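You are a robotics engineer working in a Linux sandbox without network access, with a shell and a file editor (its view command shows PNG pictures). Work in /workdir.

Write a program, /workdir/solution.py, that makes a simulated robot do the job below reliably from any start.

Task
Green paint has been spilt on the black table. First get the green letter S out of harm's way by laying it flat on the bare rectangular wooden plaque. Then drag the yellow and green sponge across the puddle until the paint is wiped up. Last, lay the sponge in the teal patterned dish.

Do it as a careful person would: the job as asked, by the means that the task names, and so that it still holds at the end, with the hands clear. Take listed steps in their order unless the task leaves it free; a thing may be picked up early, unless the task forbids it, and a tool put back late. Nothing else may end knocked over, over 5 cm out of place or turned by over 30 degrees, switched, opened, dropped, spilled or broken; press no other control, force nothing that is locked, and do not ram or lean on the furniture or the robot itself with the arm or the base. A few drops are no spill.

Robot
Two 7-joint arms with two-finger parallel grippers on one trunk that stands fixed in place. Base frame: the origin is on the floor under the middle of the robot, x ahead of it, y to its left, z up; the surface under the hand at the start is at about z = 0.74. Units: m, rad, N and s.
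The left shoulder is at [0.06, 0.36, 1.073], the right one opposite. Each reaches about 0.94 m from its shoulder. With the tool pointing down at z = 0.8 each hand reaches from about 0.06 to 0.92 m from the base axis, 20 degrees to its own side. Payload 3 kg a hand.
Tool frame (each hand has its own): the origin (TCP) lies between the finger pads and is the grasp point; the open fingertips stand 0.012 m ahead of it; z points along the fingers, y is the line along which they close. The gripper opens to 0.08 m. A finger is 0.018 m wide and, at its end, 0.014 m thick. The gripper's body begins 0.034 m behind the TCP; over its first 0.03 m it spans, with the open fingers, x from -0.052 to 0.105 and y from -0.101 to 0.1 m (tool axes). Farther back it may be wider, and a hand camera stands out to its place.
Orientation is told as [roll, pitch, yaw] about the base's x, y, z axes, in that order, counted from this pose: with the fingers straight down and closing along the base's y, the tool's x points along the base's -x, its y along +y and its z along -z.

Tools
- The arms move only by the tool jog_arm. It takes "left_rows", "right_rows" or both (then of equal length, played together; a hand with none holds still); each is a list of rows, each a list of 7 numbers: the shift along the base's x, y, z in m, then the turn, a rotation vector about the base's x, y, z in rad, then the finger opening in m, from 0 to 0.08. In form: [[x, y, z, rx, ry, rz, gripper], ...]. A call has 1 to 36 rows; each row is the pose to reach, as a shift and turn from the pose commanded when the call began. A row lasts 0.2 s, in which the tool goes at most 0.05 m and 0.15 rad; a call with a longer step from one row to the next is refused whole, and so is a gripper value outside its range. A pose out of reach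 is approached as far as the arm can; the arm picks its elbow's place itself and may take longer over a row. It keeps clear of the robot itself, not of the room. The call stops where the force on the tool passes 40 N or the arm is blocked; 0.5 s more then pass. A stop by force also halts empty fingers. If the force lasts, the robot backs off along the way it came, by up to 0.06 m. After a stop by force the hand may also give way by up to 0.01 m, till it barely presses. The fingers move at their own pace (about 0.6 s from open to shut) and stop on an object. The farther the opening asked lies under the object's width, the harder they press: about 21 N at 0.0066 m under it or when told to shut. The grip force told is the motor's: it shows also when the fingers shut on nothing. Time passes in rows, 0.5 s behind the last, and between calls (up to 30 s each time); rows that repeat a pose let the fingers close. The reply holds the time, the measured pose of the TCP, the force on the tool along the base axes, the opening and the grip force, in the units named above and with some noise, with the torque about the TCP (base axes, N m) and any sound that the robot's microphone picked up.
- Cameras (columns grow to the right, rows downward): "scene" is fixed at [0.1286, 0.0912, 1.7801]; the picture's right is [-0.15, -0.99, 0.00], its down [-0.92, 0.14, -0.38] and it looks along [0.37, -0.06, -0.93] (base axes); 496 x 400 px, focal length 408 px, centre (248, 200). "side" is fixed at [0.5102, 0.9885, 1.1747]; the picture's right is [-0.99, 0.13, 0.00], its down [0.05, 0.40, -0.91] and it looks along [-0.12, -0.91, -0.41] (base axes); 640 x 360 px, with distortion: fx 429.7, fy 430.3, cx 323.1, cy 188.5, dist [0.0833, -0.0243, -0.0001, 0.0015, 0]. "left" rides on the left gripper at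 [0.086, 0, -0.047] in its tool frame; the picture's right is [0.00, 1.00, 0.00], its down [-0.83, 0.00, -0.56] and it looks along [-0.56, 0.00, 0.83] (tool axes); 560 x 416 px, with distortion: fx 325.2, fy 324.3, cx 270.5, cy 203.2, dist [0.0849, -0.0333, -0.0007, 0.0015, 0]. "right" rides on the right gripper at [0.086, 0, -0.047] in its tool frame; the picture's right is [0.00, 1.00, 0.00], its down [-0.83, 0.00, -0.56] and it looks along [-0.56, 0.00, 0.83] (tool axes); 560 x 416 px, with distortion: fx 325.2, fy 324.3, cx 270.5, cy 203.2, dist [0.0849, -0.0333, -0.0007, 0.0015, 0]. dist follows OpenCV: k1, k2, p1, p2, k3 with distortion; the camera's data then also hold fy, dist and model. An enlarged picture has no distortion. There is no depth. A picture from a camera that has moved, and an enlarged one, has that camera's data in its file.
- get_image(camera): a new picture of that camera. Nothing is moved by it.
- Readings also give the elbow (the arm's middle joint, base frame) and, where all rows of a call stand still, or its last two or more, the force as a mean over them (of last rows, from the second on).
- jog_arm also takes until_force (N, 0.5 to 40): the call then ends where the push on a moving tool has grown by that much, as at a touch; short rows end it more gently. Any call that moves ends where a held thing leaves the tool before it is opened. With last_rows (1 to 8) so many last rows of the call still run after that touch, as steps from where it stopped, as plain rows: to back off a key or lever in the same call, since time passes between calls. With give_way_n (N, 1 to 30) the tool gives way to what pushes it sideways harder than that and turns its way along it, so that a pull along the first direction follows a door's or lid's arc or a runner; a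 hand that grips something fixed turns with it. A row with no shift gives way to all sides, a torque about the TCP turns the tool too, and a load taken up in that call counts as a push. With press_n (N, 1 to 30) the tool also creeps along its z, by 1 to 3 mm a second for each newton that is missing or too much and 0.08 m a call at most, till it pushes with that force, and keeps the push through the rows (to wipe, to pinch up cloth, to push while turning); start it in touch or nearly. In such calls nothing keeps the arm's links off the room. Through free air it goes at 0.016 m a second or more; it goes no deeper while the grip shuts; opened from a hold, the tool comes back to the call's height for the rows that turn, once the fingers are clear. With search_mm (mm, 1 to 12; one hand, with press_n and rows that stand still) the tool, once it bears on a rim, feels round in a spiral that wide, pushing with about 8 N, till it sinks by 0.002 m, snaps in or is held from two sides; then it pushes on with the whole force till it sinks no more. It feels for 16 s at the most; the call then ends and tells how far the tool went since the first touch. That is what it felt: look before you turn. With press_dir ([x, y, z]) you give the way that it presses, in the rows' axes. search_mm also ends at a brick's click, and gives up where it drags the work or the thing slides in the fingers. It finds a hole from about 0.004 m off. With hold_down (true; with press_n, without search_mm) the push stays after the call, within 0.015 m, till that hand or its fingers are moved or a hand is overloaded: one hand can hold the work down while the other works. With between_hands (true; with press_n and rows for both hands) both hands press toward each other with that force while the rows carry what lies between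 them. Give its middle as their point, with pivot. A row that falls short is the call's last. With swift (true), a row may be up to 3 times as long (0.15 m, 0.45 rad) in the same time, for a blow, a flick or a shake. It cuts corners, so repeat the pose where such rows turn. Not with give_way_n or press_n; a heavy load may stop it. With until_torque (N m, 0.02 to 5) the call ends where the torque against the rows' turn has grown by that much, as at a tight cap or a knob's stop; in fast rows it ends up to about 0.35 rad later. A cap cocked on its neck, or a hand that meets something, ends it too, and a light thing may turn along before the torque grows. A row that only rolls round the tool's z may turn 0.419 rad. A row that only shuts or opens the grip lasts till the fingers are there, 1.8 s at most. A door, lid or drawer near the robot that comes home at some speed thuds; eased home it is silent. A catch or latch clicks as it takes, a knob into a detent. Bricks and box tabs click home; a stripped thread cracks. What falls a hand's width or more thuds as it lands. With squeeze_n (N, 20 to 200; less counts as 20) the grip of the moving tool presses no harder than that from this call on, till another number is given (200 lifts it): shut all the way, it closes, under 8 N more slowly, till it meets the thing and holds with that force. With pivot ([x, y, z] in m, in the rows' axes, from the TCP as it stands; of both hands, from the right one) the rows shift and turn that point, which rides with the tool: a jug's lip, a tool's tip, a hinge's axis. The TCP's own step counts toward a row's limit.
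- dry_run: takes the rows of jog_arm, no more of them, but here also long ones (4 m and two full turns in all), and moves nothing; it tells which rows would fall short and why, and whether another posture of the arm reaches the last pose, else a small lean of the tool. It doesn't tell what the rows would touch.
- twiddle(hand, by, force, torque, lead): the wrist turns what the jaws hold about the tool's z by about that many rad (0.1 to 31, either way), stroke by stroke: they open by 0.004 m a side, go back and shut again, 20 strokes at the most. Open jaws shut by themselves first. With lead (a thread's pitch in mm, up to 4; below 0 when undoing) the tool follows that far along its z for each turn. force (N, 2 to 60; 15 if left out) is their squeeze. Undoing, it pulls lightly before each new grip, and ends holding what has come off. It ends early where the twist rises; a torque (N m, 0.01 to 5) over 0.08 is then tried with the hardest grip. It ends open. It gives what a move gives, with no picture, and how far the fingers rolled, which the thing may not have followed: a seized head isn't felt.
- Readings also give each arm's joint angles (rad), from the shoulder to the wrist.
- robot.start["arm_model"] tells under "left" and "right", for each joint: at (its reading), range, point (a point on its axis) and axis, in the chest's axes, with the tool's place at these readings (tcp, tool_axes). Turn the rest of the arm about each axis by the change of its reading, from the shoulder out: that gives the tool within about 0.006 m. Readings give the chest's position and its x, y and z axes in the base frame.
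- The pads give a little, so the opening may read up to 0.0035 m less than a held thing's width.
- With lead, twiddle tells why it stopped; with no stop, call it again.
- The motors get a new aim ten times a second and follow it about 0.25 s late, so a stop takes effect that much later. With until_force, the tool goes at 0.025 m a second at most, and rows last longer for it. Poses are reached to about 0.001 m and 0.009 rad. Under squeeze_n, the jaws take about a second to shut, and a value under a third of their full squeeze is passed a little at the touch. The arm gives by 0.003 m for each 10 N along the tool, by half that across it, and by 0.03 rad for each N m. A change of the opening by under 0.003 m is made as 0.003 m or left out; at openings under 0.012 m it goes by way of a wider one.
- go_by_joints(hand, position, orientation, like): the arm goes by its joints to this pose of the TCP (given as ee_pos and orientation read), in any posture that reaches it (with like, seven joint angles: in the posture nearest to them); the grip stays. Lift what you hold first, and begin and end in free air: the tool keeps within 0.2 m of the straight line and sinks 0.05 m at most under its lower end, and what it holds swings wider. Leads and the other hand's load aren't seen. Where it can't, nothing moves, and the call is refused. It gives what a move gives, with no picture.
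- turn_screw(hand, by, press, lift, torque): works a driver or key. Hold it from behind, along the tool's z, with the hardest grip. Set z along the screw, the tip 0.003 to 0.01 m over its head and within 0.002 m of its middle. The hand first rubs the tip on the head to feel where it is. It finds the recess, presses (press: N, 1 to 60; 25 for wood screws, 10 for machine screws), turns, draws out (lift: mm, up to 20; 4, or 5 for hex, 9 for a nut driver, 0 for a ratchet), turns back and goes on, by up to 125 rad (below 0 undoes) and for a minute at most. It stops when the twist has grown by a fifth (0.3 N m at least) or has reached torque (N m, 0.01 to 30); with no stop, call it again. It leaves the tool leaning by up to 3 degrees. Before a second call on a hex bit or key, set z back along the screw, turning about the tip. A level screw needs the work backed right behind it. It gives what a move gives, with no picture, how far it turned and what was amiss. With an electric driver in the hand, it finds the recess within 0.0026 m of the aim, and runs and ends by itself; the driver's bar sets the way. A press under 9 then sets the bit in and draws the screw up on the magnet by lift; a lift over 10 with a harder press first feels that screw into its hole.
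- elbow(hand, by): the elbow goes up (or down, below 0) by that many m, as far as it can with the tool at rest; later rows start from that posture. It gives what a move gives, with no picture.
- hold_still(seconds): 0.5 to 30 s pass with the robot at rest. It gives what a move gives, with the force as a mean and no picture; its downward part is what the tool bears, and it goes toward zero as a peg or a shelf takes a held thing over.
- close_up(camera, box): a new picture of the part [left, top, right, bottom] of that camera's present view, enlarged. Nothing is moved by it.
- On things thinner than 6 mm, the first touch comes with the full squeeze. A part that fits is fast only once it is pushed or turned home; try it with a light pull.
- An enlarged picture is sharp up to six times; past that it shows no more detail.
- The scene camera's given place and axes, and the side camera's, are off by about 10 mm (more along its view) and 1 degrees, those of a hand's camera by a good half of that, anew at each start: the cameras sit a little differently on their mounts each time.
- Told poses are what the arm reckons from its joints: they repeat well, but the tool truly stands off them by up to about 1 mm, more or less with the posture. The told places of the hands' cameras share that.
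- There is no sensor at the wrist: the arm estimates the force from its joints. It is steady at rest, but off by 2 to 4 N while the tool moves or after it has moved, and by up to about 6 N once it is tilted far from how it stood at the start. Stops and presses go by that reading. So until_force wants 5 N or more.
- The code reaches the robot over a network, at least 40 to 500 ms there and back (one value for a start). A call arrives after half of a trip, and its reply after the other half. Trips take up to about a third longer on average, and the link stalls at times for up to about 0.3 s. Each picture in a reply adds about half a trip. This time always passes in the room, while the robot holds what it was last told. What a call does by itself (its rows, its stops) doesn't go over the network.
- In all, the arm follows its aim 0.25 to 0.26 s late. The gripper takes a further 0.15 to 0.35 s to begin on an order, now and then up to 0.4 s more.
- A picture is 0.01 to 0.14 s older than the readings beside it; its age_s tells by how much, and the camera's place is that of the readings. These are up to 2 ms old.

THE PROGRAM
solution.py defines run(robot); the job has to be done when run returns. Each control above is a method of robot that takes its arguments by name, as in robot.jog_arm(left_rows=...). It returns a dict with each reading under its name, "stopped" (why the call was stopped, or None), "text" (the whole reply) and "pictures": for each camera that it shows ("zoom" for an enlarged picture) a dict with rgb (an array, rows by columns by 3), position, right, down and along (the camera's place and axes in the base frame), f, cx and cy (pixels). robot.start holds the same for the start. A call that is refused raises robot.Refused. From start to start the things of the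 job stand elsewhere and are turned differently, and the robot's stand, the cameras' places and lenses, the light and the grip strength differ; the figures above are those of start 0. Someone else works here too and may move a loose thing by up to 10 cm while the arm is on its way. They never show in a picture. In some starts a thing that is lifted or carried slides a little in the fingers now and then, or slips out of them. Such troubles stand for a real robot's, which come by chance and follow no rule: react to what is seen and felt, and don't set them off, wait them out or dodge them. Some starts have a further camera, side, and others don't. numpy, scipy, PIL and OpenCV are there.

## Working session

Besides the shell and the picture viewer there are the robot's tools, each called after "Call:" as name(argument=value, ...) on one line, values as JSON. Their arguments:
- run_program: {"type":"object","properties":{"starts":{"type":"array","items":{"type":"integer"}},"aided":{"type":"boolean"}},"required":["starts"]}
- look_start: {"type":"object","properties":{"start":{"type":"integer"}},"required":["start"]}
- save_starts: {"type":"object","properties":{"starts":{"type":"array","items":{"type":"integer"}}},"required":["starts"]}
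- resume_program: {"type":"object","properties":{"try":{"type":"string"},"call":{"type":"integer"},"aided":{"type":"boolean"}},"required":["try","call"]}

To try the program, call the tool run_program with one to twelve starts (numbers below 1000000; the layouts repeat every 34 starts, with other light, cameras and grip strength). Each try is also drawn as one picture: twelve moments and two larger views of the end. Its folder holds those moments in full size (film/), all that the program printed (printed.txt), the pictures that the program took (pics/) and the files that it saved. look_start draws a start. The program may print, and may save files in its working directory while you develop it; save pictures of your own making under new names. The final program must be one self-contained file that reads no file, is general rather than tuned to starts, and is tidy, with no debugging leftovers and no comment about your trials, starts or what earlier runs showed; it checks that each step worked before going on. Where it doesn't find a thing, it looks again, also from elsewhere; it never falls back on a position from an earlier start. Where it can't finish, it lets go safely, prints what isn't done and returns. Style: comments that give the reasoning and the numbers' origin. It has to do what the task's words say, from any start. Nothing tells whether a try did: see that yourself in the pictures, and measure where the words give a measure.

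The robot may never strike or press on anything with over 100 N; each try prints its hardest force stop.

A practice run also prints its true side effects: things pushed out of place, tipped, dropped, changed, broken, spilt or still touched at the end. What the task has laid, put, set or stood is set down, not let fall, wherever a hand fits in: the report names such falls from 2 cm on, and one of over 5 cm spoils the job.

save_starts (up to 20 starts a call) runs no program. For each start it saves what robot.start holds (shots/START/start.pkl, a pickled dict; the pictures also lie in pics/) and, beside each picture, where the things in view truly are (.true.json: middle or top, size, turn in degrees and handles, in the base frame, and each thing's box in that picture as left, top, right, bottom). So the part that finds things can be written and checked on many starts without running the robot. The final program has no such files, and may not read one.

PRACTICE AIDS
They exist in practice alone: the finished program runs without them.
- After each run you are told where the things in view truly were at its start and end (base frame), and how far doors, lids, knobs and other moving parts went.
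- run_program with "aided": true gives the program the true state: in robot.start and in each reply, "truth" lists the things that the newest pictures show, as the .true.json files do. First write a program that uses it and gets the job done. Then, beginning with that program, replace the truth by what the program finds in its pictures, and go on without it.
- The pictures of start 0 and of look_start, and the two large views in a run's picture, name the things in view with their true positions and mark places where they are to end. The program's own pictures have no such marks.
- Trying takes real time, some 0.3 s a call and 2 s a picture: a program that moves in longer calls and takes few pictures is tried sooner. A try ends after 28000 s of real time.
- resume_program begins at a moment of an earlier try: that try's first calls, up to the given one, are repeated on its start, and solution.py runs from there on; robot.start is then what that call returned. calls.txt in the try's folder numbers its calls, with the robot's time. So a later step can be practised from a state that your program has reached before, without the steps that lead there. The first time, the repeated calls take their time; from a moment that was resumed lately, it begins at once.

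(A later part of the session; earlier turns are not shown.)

View /workdir/dev/a.png

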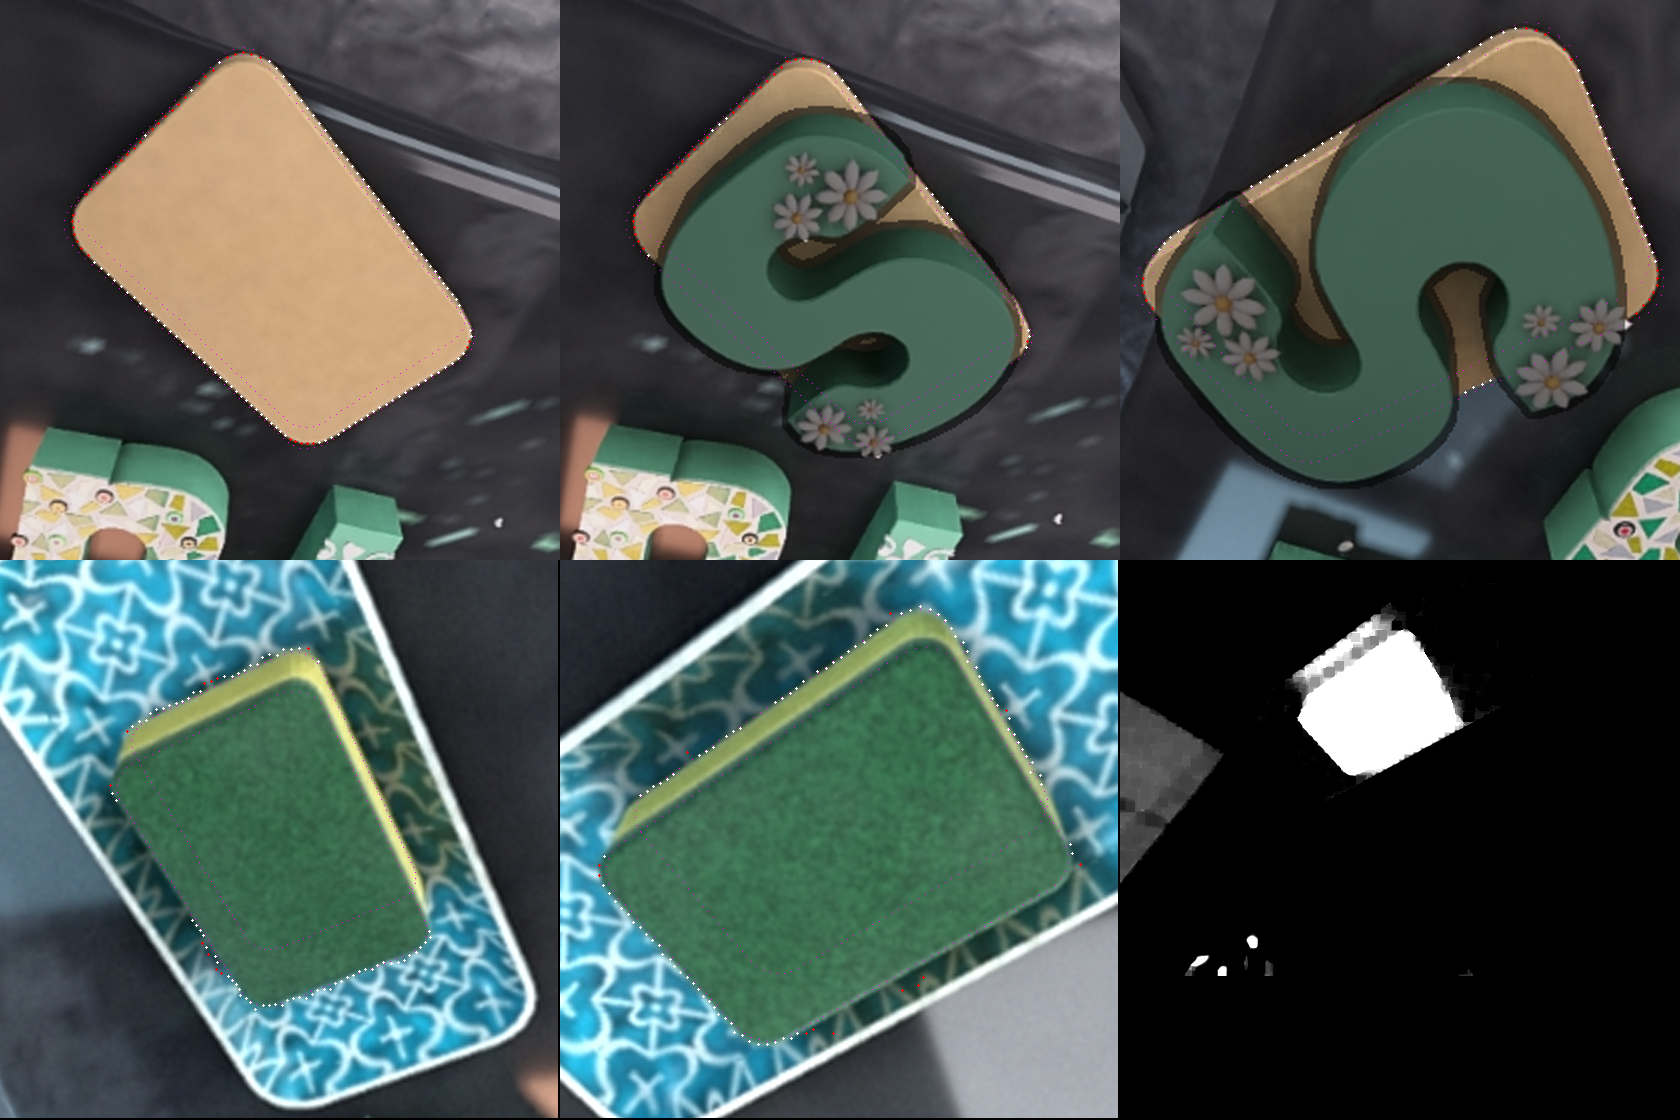

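```bash
cd /workdir/dev; wc -l p*.py hook.py; cat p1_vision.py
```

```text
   440 p1_vision.py
   109 p2_maps.py
   140 p3_hand.py
   415 p4_job.py
  1104 prog.py
    67 hook.py
  2275 total
"""Lay the letter S on the plaque, wipe up the paint, lay the sponge in the dish.

The left hand moves the letter and afterwards serves as an eye over the
puddle; the right hand works the sponge. Things are found by colour and
outline, and measured by fitting that outline to the edges in the pictures.
Lengths are in m and angles in rad, in the base frame unless said otherwise.
"""
from collections import namedtuple

import cv2
import numpy as np
from scipy.optimize import least_squares
from scipy.spatial import cKDTree
from scipy.spatial.transform import Rotation

TABLE = 0.74                                # height of the table top
WORK_AREA = ((0.20, -0.72), (0.95, 0.66))   # corners of what the hands can reach of it


# ---------------------------------------------------------------- geometry

def about_z(angle):
    return Rotation.from_rotvec([0.0, 0.0, angle])


def wrap(angle, period=2 * np.pi):
    """The angle brought into -period/2 .. period/2."""
    return (angle + period / 2) % period - period / 2


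def ramp(value, zero, one):
    """A soft threshold: 0 at `zero`, 1 at `one`, in either order."""
    return np.clip((value - zero) / (one - zero), 0.0, 1.0)


def at_height(xy, z):
    xy = np.asarray(xy, float)[..., :2]
    return np.concatenate([xy, np.full(xy.shape[:-1] + (1,), z)], axis=-1)


class Pose(namedtuple("Pose", "place turn")):
    """A frame: of a thing (origin in the middle of its underside), or of a
    hand (the TCP, turned from the fingers-down pose as the readings are)."""

    @staticmethod
    def flat(xy, z, yaw):
        return Pose(at_height(xy, z), about_z(yaw))

    @property
    def yaw(self):
        x_axis = self.turn.apply([1.0, 0.0, 0.0])
        return np.arctan2(x_axis[1], x_axis[0])

    @property
    def tilt(self):
        return np.arccos(np.clip(self.turn.as_matrix()[2, 2], -1.0, 1.0))

    def to_base(self, points):
        return np.asarray(points) @ self.turn.as_matrix().T + self.place

    def from_base(self, points):
        return (np.asarray(points) - self.place) @ self.turn.as_matrix()

    def then(self, inner):
        """The frame `inner`, which is given in this frame, in the base frame."""
        return Pose(self.to_base(inner.place), self.turn * inner.turn)

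    def inverse(self):
        return Pose(self.from_base(np.zeros(3)), self.turn.inv())

    def raised(self, by):
        return Pose(self.place + [0.0, 0.0, by], self.turn)

    def at(self, z):
        return Pose(at_height(self.place, z), self.turn)

    def distance(self, other):
        """The shift between two poses, or what their turn makes 0.07 out if that is more."""
        return max(np.linalg.norm(self.place - other.place), 0.07 * (self.turn * other.turn.inv()).magnitude())


def grid(low, high, step):
    """Points of a regular grid; the first index runs along x, the second along y."""
    axes = [np.arange(a, b, step) for a, b in zip(low, high)]
    return np.stack(np.meshgrid(*axes, indexing="ij"), axis=-1)


# ------------------------------------------------------------------ things

def rounded_rectangle(length, width, radius):
    corners = []
    for k, (sx, sy) in enumerate([(1, 1), (-1, 1), (-1, -1), (1, -1)]):
        arc = (k + np.linspace(0, 1, 6)) * np.pi / 2
        middle = [sx * (length / 2 - radius), sy * (width / 2 - radius)]
        corners.append(middle + radius * np.stack([np.cos(arc), np.sin(arc)], axis=1))
    return np.concatenate(corners)


class Thing:
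    """An upright prism: its outline (anticlockwise, long side along x), its
    height, and `colour`, which rates each pixel of a View from 0 to 1."""

    def __init__(self, name, outline, height, colour, body=None, walls=True, perches=()):
        self.name, self.outline, self.height, self.colour = name, outline, height, colour
        self.perches = perches       # heights over the table at which it may come to lie
        self.body = body or colour   # what counts as the thing right at its edge
        self.walls = walls           # whether its walls show from above
        closed = np.vstack([outline, outline[:1]])
        run = np.r_[0, np.cumsum(np.linalg.norm(np.diff(closed, axis=0), axis=1))]
        stations = np.linspace(0, run[-1], 140, endpoint=False)
        self.rim = np.stack([np.interp(stations, run, closed[:, k]) for k in (0, 1)], axis=1)
        along = np.roll(self.rim, -1, axis=0) - np.roll(self.rim, 1, axis=0)
        self.along = at_height(along / np.linalg.norm(along, axis=1, keepdims=True), 0.0)
        self.outward = np.cross(self.along, [0.0, 0.0, 1.0])


# Colours are told by a View's `green` and `warm`. Measured under many lights
# they are about: table (0, 0), letter (0.28, -0.11), plaque (0.03, 0.55),
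# sponge top (0.45, -0.08) and foam (0.3, 0.8), dish (0.17, -0.45), paint
# (0.17, 0.1), crate (0.09, -0.03). The ramps lie in the gaps between these.

def mint(v):
    return ramp(v.green, 0.11, 0.19) * ramp(v.warm, 0.08, 0.0) * ramp(v.warm, -0.42, -0.3)


def wood(v):
    return ramp(v.warm, 0.2, 0.36) * ramp(v.green, 0.2, 0.13) * ramp(v.green, -0.12, -0.06)


def sponge_colours(v):
    scourer = ramp(v.green, 0.18, 0.34) * ramp(v.green + 0.6 * v.warm, 0.24, 0.32)
    foam = ramp(v.green, 0.1, 0.18) * ramp(v.warm, 0.3, 0.5)
    return np.maximum(scourer, foam)


def whole_sponge(v):
    """Takes in scourer paled by glare and, by closing gaps of 8 mm, its shaded wall."""
    pale = ramp(v.green, 0.08, 0.22) * ramp(v.bright / v.dark, 2.4, 1.8) * ramp(v.warm, -0.4, -0.25)
    rating = np.maximum(v.rated(sponge_colours), pale)
    size = int(0.008 * v.pixels_per_m) | 1
    return cv2.morphologyEx(rating, cv2.MORPH_CLOSE, np.ones((size, size), np.uint8))


def glaze(v):
    """The dish is teal with white lines, so teal is smeared over the lines."""
    teal = ramp(v.warm, -0.3, -0.55) * ramp(v.green, 0.05, 0.12) * ramp(v.bright / v.dark, 1.0, 1.4)
    return ramp(cv2.GaussianBlur(teal, (0, 0), 0.004 * v.pixels_per_m), 0.1, 0.35)


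def glaze_or_rim(v):
    return np.maximum(ramp(v.bright / v.dark, 1.3, 3.0), ramp(v.warm, -0.3, -0.55) * ramp(v.green, 0.05, 0.12))


def paint(v):
    return (ramp(v.green, 0.05, 0.10) * ramp(v.green, 0.32, 0.24)
            * ramp(v.warm, -0.02, 0.03) * ramp(v.warm, 0.35, 0.25))


def deep_paint(v):
    """Paint as it stands in the puddle; a thin film of it is as dull as the crate."""
    return v.rated(paint) * ramp(v.green, 0.10, 0.14) * ramp(v.warm, 0.02, 0.06)


# The letter's outline in mm, traced from a picture taken from straight above.
S_OUTLINE = 0.001 * np.array([
    (71.8, 15.7), (68.6, 28.1), (64.4, 37.3), (60.0, 43.5), (53.6, 49.1), (46.6, 52.9), (31.8, 54.9),
    (21.4, 53.7), (11.8, 50.5), (-0.8, 42.9), (-8.8, 32.9), (-12.0, 24.1), (-15.0, 0.7), (-17.6, -5.9),
    (-20.2, -9.1), (-25.2, -11.5), (-30.6, -11.3), (-36.0, -8.9), (-39.4, -5.1), (-41.2, -0.3),
    (-41.8, 4.5), (-40.6, 12.1), (-36.6, 17.3), (-31.2, 21.1), (-28.4, 26.7), (-28.2, 42.1),
    (-29.4, 56.7), (-38.2, 55.7), (-48.4, 52.9), (-55.8, 48.7), (-62.0, 42.9), (-66.6, 36.7),
    (-69.6, 29.7), (-72.2, 8.1), (-72.6, -8.5), (-71.2, -21.1), (-66.6, -34.5), (-59.2, -45.3),
    (-53.2, -49.3), (-46.6, -51.7), (-37.6, -52.9), (-28.4, -52.5), (-19.0, -50.7), (-10.4, -47.3),
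    (-2.2, -41.3), (3.4, -32.9), (6.2, -23.9), (8.4, -1.9), (10.4, 3.7), (13.6, 7.9), (18.2, 10.9),
    (24.8, 12.1), (30.8, 10.9), (34.6, 7.5), (37.4, 2.1), (38.0, -3.9), (35.8, -11.3), (32.0, -15.9),
    (25.0, -22.3), (22.8, -28.3), (22.4, -37.9), (24.6, -55.1), (35.8, -56.7), (46.2, -53.9),
    (56.2, -46.7), (62.4, -37.9), (67.4, -25.9), (71.2, -10.9), (72.6, 2.9)])

DISH_FLOOR = 0.005   # over the table; the flat of it measures 0.175 x 0.069

PLAQUE = Thing("plaque", rounded_rectangle(0.170, 0.110, 0.014), 0.018, wood)
DISH = Thing("dish", rounded_rectangle(0.215, 0.109, 0.022), 0.020, glaze, glaze_or_rim, walls=False)
# If they slip, these two may also land on another letter or on the dish's rim.
LETTER = Thing("letter S", S_OUTLINE, 0.0295, mint, perches=(PLAQUE.height, 0.031))
SPONGE = Thing("sponge", rounded_rectangle(0.093, 0.0635, 0.009), 0.033, sponge_colours, whole_sponge,
               perches=(DISH_FLOOR, DISH.height))


# ---------------------------------------------------------------- pictures

def table_grey(picture):
    """The colour of the dark, dull pixels, which are table and floor. It gives
    the white balance, and the level that brightness is judged against."""
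    rgb = cv2.GaussianBlur(picture["rgb"].astype(np.float32), (0, 0), 0.8)
    high, low = rgb.max(axis=2), rgb.min(axis=2)
    greenish = rgb[..., 1] - rgb.mean(axis=2) > 0.07 * (high + 12)
    dull = (high < np.percentile(high, 60)) & (high - low < 0.35 * high + 3) & ~greenish
    return np.median(rgb[dull], axis=0) + 1 if dull.any() else np.full(3, 50, np.float32)


class View:
    """One picture with its camera. `mount` is the correction of the camera's
    told pose (turn, then shift, in its own axes), shared by all its pictures."""

    def __init__(self, picture, mount, grey=None):
        self.picture, self.mount = picture, mount
        rgb = cv2.GaussianBlur(picture["rgb"].astype(np.float32), (0, 0), 0.8)
        grey = table_grey(picture) if grey is None else grey
        red, green, blue = cv2.split(rgb * (grey.mean() / grey))
        self.dark = max(float(grey.mean()), 30.0)
        self.bright = (red + green + blue) / 3
        # The 12 grey levels keep the grain of dark pixels from passing as colour.
        self.green = (green - (red + blue) / 2) / (self.bright + 12)
        self.warm = (red - blue) / (self.bright + 12)
        self.pixels_per_m = picture["f"] * -picture["along"][2] / (picture["position"][2] - TABLE)
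        self.usable = np.ones(rgb.shape[:2], np.float32)   # 0 where the view is blocked
        self._rated = {}

    def rated(self, colour):
        if colour not in self._rated:
            self._rated[colour] = colour(self).astype(np.float32)
        return self._rated[colour]

    def project(self, points, mount=None):
        """Pixels of base points; NaN behind the camera and far beside its view."""
        p = self.picture
        mount = self.mount if mount is None else mount
        local = (points - p["position"]) @ np.array([p["right"], p["down"], p["along"]]).T
        local = (local - mount[3:]) @ Rotation.from_rotvec(mount[:3]).as_matrix()
        depth = np.where(local[..., 2] > 0.01, local[..., 2], np.nan)
        x, y = local[..., 0] / depth, local[..., 1] / depth
        k1, k2, p1, p2, k3 = p.get("dist", np.zeros(5))
        r2 = np.minimum(x * x + y * y, 1.5)   # the lens polynomial holds within the picture only
        gain = 1 + k1 * r2 + k2 * r2 ** 2 + k3 * r2 ** 3
        x, y = (x * gain + 2 * p1 * x * y + p2 * (r2 + 2 * x * x),
                y * gain + 2 * p2 * x * y + p1 * (r2 + 2 * y * y))
        return np.stack([p["f"] * x + p["cx"], p.get("fy", p["f"]) * y + p["cy"]], axis=-1)

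    @staticmethod
    def sample(image, pixels):
        """The image at a 2-D array of pixels; 0 outside it."""
        pixels = np.clip(np.nan_to_num(pixels, nan=-9.0), -9, 9999).astype(np.float32)
        return cv2.remap(image, pixels[..., 0], pixels[..., 1], cv2.INTER_LINEAR)

    def silhouette(self, thing, pose):
        """1 where the thing at this pose covers the picture."""
        mask = np.zeros(self.usable.shape, np.uint8)
        top, foot = (self.project(pose.to_base(at_height(thing.outline, z))) for z in (thing.height, 0.0))
        faces = [top]
        if thing.walls:
            faces += list(np.stack([top, np.roll(top, 1, 0), np.roll(foot, 1, 0), foot], axis=1))
        for face in faces:
            if np.isfinite(face).all():
                cv2.fillPoly(mask, [np.round(face * 16).astype(np.int32)], 1, shift=4)
        return mask.astype(np.float32)

    def block(self, mask, margin=5):
        self.usable[cv2.dilate(mask.astype(np.uint8), np.ones((2 * margin + 1,) * 2, np.uint8)) > 0] = 0


def top_view(views, colour, points):
    """The mean rating of a grid of points in the views, and how many views show each."""
    total, count = np.zeros((2,) + points.shape[:2], np.float32)
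    for view in views:
        pixels = view.project(points)
        seen = view.sample(view.usable, pixels) > 0.99
        total += seen * view.sample(view.rated(colour), pixels)
        count += seen
    return total / np.maximum(count, 1), count


def search(thing, views, base=TABLE, area=WORK_AREA):
    """Rough poses of a thing that lies flat on `base`, the likeliest first.

    Its outline is slid and turned over a top view. It scores for its colour
    inside and for other colours in a band around; unseen parts count nothing."""
    step, half = 0.003, 44   # a template 0.27 m across holds the largest thing
    points = at_height(grid(*area, step), base + thing.height)
    rating, count = top_view(views, thing.colour, points)
    evidence = np.where(count > 0, rating - 0.5, 0).astype(np.float32)
    yaws = np.radians(np.arange(0, 360 if thing is LETTER else 180, 7.5))
    scores = []
    for yaw in yaws:
        corners = about_z(yaw).apply(at_height(thing.outline, 0.0))[:, 1::-1] / step + half
        inside = np.zeros((2 * half + 1,) * 2, np.uint8)
        cv2.fillPoly(inside, [np.round(corners * 16).astype(np.int32)], 1, shift=4)
        band = cv2.dilate(inside, cv2.getStructuringElement(cv2.MORPH_ELLIPSE, (11, 11))) - inside
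        template = (inside / inside.sum() - band / band.sum()).astype(np.float32)
        scores.append(cv2.filter2D(evidence, -1, template, borderType=cv2.BORDER_CONSTANT))
    best, best_yaw = np.max(scores, axis=0), np.argmax(scores, axis=0)
    poses = []
    while best.max() > 0.2 and len(poses) < 3:
        i, j = np.unravel_index(best.argmax(), best.shape)
        poses.append(Pose.flat(points[i, j], base, yaws[best_yaw[i, j]]))
        best[np.linalg.norm(points - points[i, j], axis=-1) < 0.04] = 0
    return poses


# Points of a thing's outline (own frame), the pixels where the picture has
# its edge, the edge's normals, and how many points should have shown an edge.
Edges = namedtuple("Edges", "view points pixels normals expected")


def find_edges(thing, pose, view, reach):
    """Look for the thing's silhouette within `reach` of where the pose puts it."""
    eye = pose.from_base(view.picture["position"])
    top = at_height(thing.rim, thing.height)
    # Where a wall faces the camera, the silhouette runs along its foot.
    foot = thing.walls & (np.sum((eye - top) * thing.outward, axis=1) > 0)
    points = np.where(foot[:, None], at_height(thing.rim, 0.0), top)
    pixels = view.project(pose.to_base(points))
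    along = view.project(pose.to_base(points + 0.001 * thing.along)) - pixels
    normals = along[:, ::-1] * [-1, 1] / np.linalg.norm(along, axis=1, keepdims=True)
    distance = np.linalg.norm(eye - [0.0, 0.0, thing.height])
    span = int(reach * view.picture["f"] / distance) + 4
    offsets = np.arange(-span, span + 1.0)
    lines = pixels[:, None] + offsets[None, :, None] * normals[:, None]
    usable = view.sample(view.usable, lines) > 0.99
    behind_itself = foot & (view.sample(view.silhouette(thing, pose), lines)[:, span + 3] > 0.1)
    expected = usable[:, span - 3:span + 4].all(axis=1) & ~behind_itself

    # An edge is where the thing's colour ends. Along the top the brightness
    # counts too, since a shaded wall of the same colour may lie beyond.
    body, bright = view.sample(view.rated(thing.body), lines), view.sample(view.bright, lines)
    if thing is LETTER:
        lit = body * bright
        body = np.where(foot[:, None], body, lit / (np.percentile(lit[expected].max(axis=1), 70) + 1)
                        if expected.any() else body)
    drop = (body[:, :-4] - body[:, 4:]) * usable[:, :-4] * usable[:, 4:]
    rows = np.arange(len(points))
    peak = np.argmax(drop * (1 - 0.4 * (offsets[2:-2] / span) ** 2), axis=1)
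    good = expected & (drop[rows, peak] > 0.3)
    # The colour rating is no linear measure, so the exact place is taken as
    # the centre of the change in the picture's own colours around there.
    rgb = view.sample(view.picture["rgb"], lines).astype(np.float32)
    change = np.sum(np.diff(rgb, axis=1) ** 2, axis=2)
    change *= np.abs(offsets[:-1] + 0.5 - offsets[peak + 2][:, None]) < 2.6
    shift = np.sum(change * (offsets[:-1] + 0.5), axis=1) / (change.sum(axis=1) + 1e-6)
    return Edges(view, points[good], (pixels + shift[:, None] * normals)[good], normals[good], expected.sum())


def misses(edges, pose, mount=None):
    """How many pixels the outline at this pose lies off each edge that was found."""
    pixels = edges.view.project(pose.to_base(edges.points), mount)
    return np.nan_to_num(np.sum((pixels - edges.pixels) * edges.normals, axis=1), nan=50.0)


def adjust(pose, all_edges, free=False, mount=None):
    """The pose that fits the edges best: slid and turned on its base or, if
    `free`, also lifted and tipped. With `mount` the camera's mount is fitted
    along with it. Returns both."""
    def moved(q):
        return Pose(pose.place + q[:3] * [1, 1, free], Rotation.from_rotvec(q[3:6] * [free, free, 1]) * pose.turn)

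    def residuals(q):
        own = None if mount is None else q[6:]
        # Weak pulls settle what the edges leave open: toward the given pose,
        # and toward the told mount (good to about 0.01 rad and 0.006 m).
        pulls = [q[:3] / 0.004, q[3:6] / 0.08] + ([] if own is None else [own[:3] / 0.006, own[3:] / 0.004])
        return np.concatenate([misses(e, moved(q), own) for e in all_edges] + pulls)

    start = np.r_[np.zeros(6), [] if mount is None else mount]
    q = least_squares(residuals, start, loss="soft_l1", x_scale=0.01, max_nfev=15).x
    return moved(q), (None if mount is None else q[6:])


# A measured pose. `support` is the share of the edges in view that were found
# where they belong, `extent` the share of the whole outline that these make.
Fit = namedtuple("Fit", "pose support extent")


def judge(thing, pose, views):
    found = expected = 0
    for view in views:
        edges = find_edges(thing, pose, view, 0.003)
        found += np.sum(np.abs(misses(edges, pose)) < 1.0 + 0.001 * view.pixels_per_m)
        expected += edges.expected
    return Fit(pose, found / max(expected, 1), found / len(thing.rim))


def fit(thing, pose, views, free=False, reaches=(0.012, 0.007, 0.004, 0.002)):
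    for reach in reaches:
        pose, _ = adjust(pose, [find_edges(thing, pose, view, reach) for view in views], free)
    return judge(thing, pose, views)


def merit(found):
    return found.support * min(found.extent, 0.5)


def around(place, half):
    return place[:2] - half, place[:2] + half


def half_turned(pose):
    return Pose(pose.place, pose.turn * about_z(np.pi))


def lies_alike(one, other, shift):
    """Whether two poses of a thing agree, a half turn aside."""
    return min(one.distance(other), half_turned(one).distance(other)) < shift


def detect(thing, views, area=WORK_AREA, base=TABLE, free=False):
    """The best fit of the thing in the views, or None."""
    guesses = search(thing, views, base, area)
    if thing is LETTER:   # an S turned half round looks almost the same
        guesses += [half_turned(guess) for guess in guesses[:1]]
    reaches = (0.016, 0.012, 0.012, 0.007, 0.007, 0.004, 0.002) if free else (0.012, 0.007, 0.004, 0.002)
    return max((fit(thing, guess, views, free, reaches) for guess in guesses), key=merit, default=None)


def detect_anyhow(thing, views, area):
    """As detect, for a thing that may lie on top of something, or aslant."""
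    bases = TABLE + np.array((0.0,) + thing.perches)
    found = max(filter(None, (detect(thing, views, area, base) for base in bases)), key=merit, default=None)
    if thing.perches and (found is None or found.support < 0.7):
        for aslant in filter(None, (detect(thing, views, area, base, free=True) for base in bases)):
            # It has to rest on something. And three more unknowns always
            # fit a little better, so they have to earn their place.
            lowest = aslant.pose.to_base(at_height(thing.outline, 0.0))[:, 2].min()
            if (TABLE - 0.005 < lowest < bases.max() + 0.005 and aslant.pose.tilt < 0.6
                    and aslant.support > (found.support + 0.1 if found else 0.0)):
                found = aslant
    return found


def calibrate(thing, pose, views):
    """Fit the thing's pose and the camera's mount together. Seen from different
    sides, an error of the mount shifts the thing different ways, which shows it."""
    mount, results = views[0].mount, []
    for guess in (pose, half_turned(pose)):
        mount[:] = 0
        singles = [fit(thing, guess, [view], reaches=(0.02, 0.012, 0.007, 0.004)).pose for view in views]
        edges = [find_edges(thing, single, view, 0.003) for single, view in zip(singles, views)]
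        for reach in (0.004, 0.002, 0.002):
            guess, mount[:] = adjust(guess, edges, mount=mount)
            edges = [find_edges(thing, guess, view, reach) for view in views]
        results.append((judge(thing, guess, views), mount.copy()))
    found, mount[:] = max(results, key=lambda result: result[0].support)
    return found
```

```bash
cd /workdir/dev; cat p2_maps.py p3_hand.py
```

```text
# -------------------------------------------------------------------- maps

CELL = 0.002   # grid step of the maps


def table_around(middle, half):
    return at_height(grid(middle[:2] - half, middle[:2] + half, CELL), TABLE)


def standing_points(views, middle):
    """Points of whatever stands on the table, from three views taken at one height.

    Laid onto the table's plane, the views differ by a mere shift, which grows
    with the height of what is seen. For each spot the shift is sought at which
    all three show the same pattern. Mirror images in the glossy top, and the
    floor, come out below the table and are dropped."""
    feet = table_around(middle, 0.45)
    eyes = [np.asarray(view.picture["position"], float) for view in views]
    drop = eyes[0][2] - TABLE

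    def mean(image):
        return cv2.blur(image, (7, 7))

    def shifted(image, by):
        matrix = np.float32([[1, 0, -by[1] / CELL], [0, 1, -by[0] / CELL]])
        return cv2.warpAffine(image, matrix, image.shape[::-1])

    layers = []   # of each view: its greys, their local mean, and 1 / their local spread
    for view in views:
        pixels = view.project(feet)
        grey = view.sample(cv2.GaussianBlur(np.log(view.bright + 12), (0, 0), 0.6), pixels)
        spread = np.sqrt(np.maximum(mean(grey * grey) - mean(grey) ** 2, 1e-6))
        # Grain and the table's own mottling have a spread of under 0.05.
        telling = (mean(view.sample(view.usable, pixels)) > 0.999) & (spread > 0.05)
        layers.append((grey, mean(grey), telling / spread))

    clouds = []
    for own, (grey, level, gain) in enumerate(layers):
        best, best_nearness = np.zeros((2,) + grey.shape, np.float32)
        # Nearness is 1 on the table; it runs from deep under it to 0.22 over it.
        for nearness in np.arange(0.4, drop / (drop - 0.22), 0.012):
            likeness = np.ones_like(grey)
            for other in {0, 1, 2} - {own}:
                grey2, level2, gain2 = (shifted(layer, (eyes[other] - eyes[own]) * (1 - nearness))
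                                        for layer in layers[other])
                likeness = np.minimum(likeness, (mean(grey * grey2) - level * level2) * gain * gain2)
            best_nearness[likeness > best] = nearness
            best = np.maximum(best, likeness)
        matched = best > 0.85
        points = eyes[own] + (feet[matched] - eyes[own]) / best_nearness[matched, None]
        clouds.append(points[points[:, 2] > TABLE + 0.012])

    # Chance matches are not found from every view, and lie in small scattered groups.
    points = clouds[0]
    for cloud in clouds[1:]:
        points = points[cKDTree(cloud).query(points)[0] < 0.004]
    points = np.unique(np.round(points / 0.003), axis=0) * 0.003
    return points[cKDTree(points).query_ball_point(points, 0.012, return_length=True) >= 16]


# The gripper as boxes that are open at the top, in the hand's frame: middle
# along x, half sizes along x and y, and the underside's height over the TCP.
# They are the bar that the fingers run on, its hub, and the camera's bracket.
BODY = [(0.0, 0.036, 0.102, 0.034), (0.0, 0.055, 0.055, 0.034), (-0.055, 0.055, 0.045, 0.034)]


def gap(points, pose, boxes, sweep=0.0):
    """How far the nearest point is from the boxes at this pose (below 0: inside),
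    if they also move by `sweep` each way along their y."""
    local, nearest = pose.from_base(points), 1.0
    for middle, half_x, half_y, underside in boxes:
        out = np.stack([np.abs(local[:, 0] - middle) - half_x, np.abs(local[:, 1]) - half_y - sweep,
                        underside - local[:, 2]])
        distance = np.linalg.norm(np.maximum(out, 0), axis=0) + np.minimum(out.max(axis=0), 0)
        nearest = distance.min(initial=nearest)
    return nearest


def painted(views, cells, colour):
    """The cells that look like paint in at least two views, or in the only one.
    A lamp's reflection hides paint, and a thing's mimics it, from one side only."""
    votes = sum(top_view([view], colour, cells)[0] > 0.5 for view in views)
    return (votes >= min(2, len(views))).astype(np.uint8)


def puddle_in(views, cells):
    """The points of the patch with the most deep paint, or None. Its convex
    hull is taken, to fill in what glare hides."""
    patches = cv2.morphologyEx(painted(views, cells, paint), cv2.MORPH_OPEN, np.ones((3, 3), np.uint8))
    labels = cv2.connectedComponents(patches)[1]
    depth = np.bincount(labels.ravel(), (patches * painted(views, cells, deep_paint)).ravel())
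    if depth.max() * CELL ** 2 < 0.02 ** 2:
        return None
    hull = cv2.convexHull(cv2.findNonZero((labels == depth.argmax()).astype(np.uint8)))
    return cells[cv2.fillConvexPoly(np.zeros_like(patches), hull, 1) > 0]


def crumbs_in(views, cells):
    """Points of the small pale things that are too low to show in `standing_points`.
    Unlike glints, they keep their place on the table from view to view."""
    def speck(v):
        pale = ramp(v.bright / v.dark, 2.0, 3.0) * ramp(v.green, 0.09, 0.05)
        size = int(0.015 * v.pixels_per_m)
        return cv2.morphologyEx(pale, cv2.MORPH_TOPHAT, np.ones((size, size), np.uint8))

    rating, count = top_view(views, speck, cells + [0.0, 0.0, 0.002])
    return at_height(cells[(rating > 0.8) & (count >= 2)], TABLE + 0.004)


# ------------------------------------------------------------------- hands

class Setback(Exception):
    """Something did not go as planned; the step is looked at anew and retried."""


TRAVEL = TABLE + 0.23   # TCP height at which an empty hand clears the crate (0.18 high)


class Hand:
    """One arm with its gripper and camera."""

    def __init__(self, robot, side):
        self.robot, self.side = robot, side
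        self.sign = 1 if side == "left" else -1
        self.shoulder = np.array(robot.start["arm_model"][side]["point"][0][:2])
        self.reading = robot.start
        self.aim = self.pose        # the commanded pose, which rows are counted from
        self.opening = 0.08         # the commanded opening
        self.mount = np.zeros(6)
        self.calibrated = False
        self.greys = []             # the table's grey in the pictures so far
        self.load = None            # the thing in the fingers,
        self.grip = None            # the hand's pose in that thing's frame,
        self.taken_at = None        # and its pose when it took the thing

    @property
    def pose(self):
        return Pose(np.array(self.reading[self.side + "_ee_pos"], float),
                    Rotation.from_euler("xyz", self.reading[self.side + "_orientation"]))

    @property
    def width(self):
        return self.reading[self.side + "_gripper_width"]

    @property
    def holding(self):
        """The grip force also shows when the fingers are shut on nothing."""
        return self.reading[self.side + "_gripper_force"] > 3 and self.width > 0.012

    def bearing(self, place):
        x, y = place[:2] - self.shoulder
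        return np.arctan2(y, x)

    def twist(self, pose):
        """The last joint's angle from the middle of its range (2.86 each way),
        which lies at a yaw 45 degrees inward of the arm's bearing."""
        return wrap(pose.yaw - self.bearing(pose.place) + self.sign * np.pi / 4)

    def line(self, start, goal, step):
        """Poses along a straight move that turns the way the wrist is free to."""
        yaws = [self.bearing(p.place) - self.sign * np.pi / 4 + self.twist(p) for p in (start, goal)]
        leans = [(about_z(-p.yaw) * p.turn).as_rotvec() for p in (start, goal)]
        turn = abs(yaws[1] - yaws[0]) + np.linalg.norm(leans[1] - leans[0])
        # At 0.085 rad a row, the 36 rows of a call stay under half a turn.
        count = int(max(np.linalg.norm(goal.place - start.place) / step, turn / 0.085)) + 1
        return [Pose(start.place + s * (goal.place - start.place),
                     about_z(yaws[0] + s * (yaws[1] - yaws[0]))
                     * Rotation.from_rotvec(leans[0] + s * (leans[1] - leans[0])))
                for s in np.arange(1, count + 1) / count]

    def follow(self, poses, **options):
        """Go through the poses. Returns why the robot stopped short, or None."""
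        patience = 20
        while poses:
            part, poses = poses[:36], poses[36:]
            rows = [np.r_[p.place - self.aim.place, (p.turn * self.aim.turn.inv()).as_rotvec(), self.opening].tolist()
                    for p in part]
            self.reading = self.robot.jog_arm(**{self.side + "_rows": rows}, **options)
            # After a stop or a press the commanded pose isn't known, and the
            # measured one stands in for it. The next free move sets that right.
            stopped = self.reading["stopped"]
            exact = not stopped and self.pose.distance(part[-1]) < 0.0016
            self.aim = part[-1] if exact else self.pose
            if self.load and not self.holding:
                name, self.load = self.load.name, None
                raise Setback(f"the {name} slipped out of the fingers")
            if stopped and "left the tool" in stopped and patience:
                # The grip says otherwise: the thing has only shifted or squashed. Go on from here.
                patience -= 1
                poses = part[np.argmin([p.distance(self.aim) for p in part]):] + poses
            elif stopped:
                return stopped
        return None

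    def move(self, *goals, step=0.04, **options):
        """Go through free air to each of the goals in turn."""
        starts = (self.aim,) + goals
        poses = [p for start, goal in zip(starts, goals) for p in self.line(start, goal, step)]
        stopped = self.follow(poses, **options)
        if stopped or self.pose.distance(goals[-1]) > 0.008:
            raise Setback(f"the {self.side} hand fell short of its goal: {stopped or 'out of reach'}")

    def travel(self, goal):
        """Take the empty hand to the goal over the top of everything."""
        height = max(TRAVEL, goal.place[2])
        self.move(self.aim.at(max(TRAVEL, self.aim.place[2])), goal.at(height), goal)

    def park(self):
        """Off to its own side, where the arm is out of the scene camera's way."""
        self.travel(Pose.flat([0.45, 0.6 * self.sign], TABLE + 0.31, 0.0))

    def set_fingers(self, opening):
        self.opening = float(opening)
        self.follow([self.aim] * 3)

    def feel(self, goal, force=6):
        """Go slowly toward the goal. Returns how far short of it a touch ended that."""
        self.follow(self.line(self.aim, goal, 0.003), until_force=force)
        return np.linalg.norm(self.pose.place - goal.place)

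    def look(self):
        """A picture in which the fingers and the load are marked as blocking the view."""
        picture = self.robot.get_image(camera=self.side)["pictures"][self.side]
        if not self.load:
            self.greys.append(table_grey(picture))
        # Past a load too little of the table shows to judge the light by.
        view = View(picture, self.mount, np.median(self.greys, axis=0) if self.load else self.greys[-1])
        rows, columns = np.indices(view.usable.shape)
        # The fingertips are 0.092 from the lens and come up to 0.33 focal lengths under its centre.
        low = rows > picture["cy"] + 0.28 * picture["f"]
        view.usable[low & (np.abs(columns - picture["cx"]) > (self.width / 2 - 0.012) / 0.092 * picture["f"])] = 0
        if self.load:
            coloured = (view.green > 0.12) & (view.warm > -0.3)
            coloured = cv2.morphologyEx(coloured.astype(np.uint8), cv2.MORPH_OPEN, np.ones((11, 11), np.uint8))
            view.block(np.maximum.accumulate(coloured | low, axis=0))
        return view

    def vantage(self, place, height, turn):
        """A pose from which the camera has the place in the middle of its free
        view, 29 degrees off the vertical; `turn` is counted from the arm's bearing."""
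        pose = Pose.flat(place, height, self.bearing(place) + turn)
        back = 0.55 * (height + 0.047 - place[2] - 0.02) - 0.086   # the lens is 0.086 back and 0.047 up
        return Pose(pose.to_base([-back, 0.0, 0.0]), pose.turn)

    def reaches(self, pose):
        """With the tool down the arm ends 0.806 from the shoulder's axis."""
        return np.linalg.norm(pose.place[:2] - self.shoulder) < 0.805 and abs(self.twist(pose)) < 2.5
```

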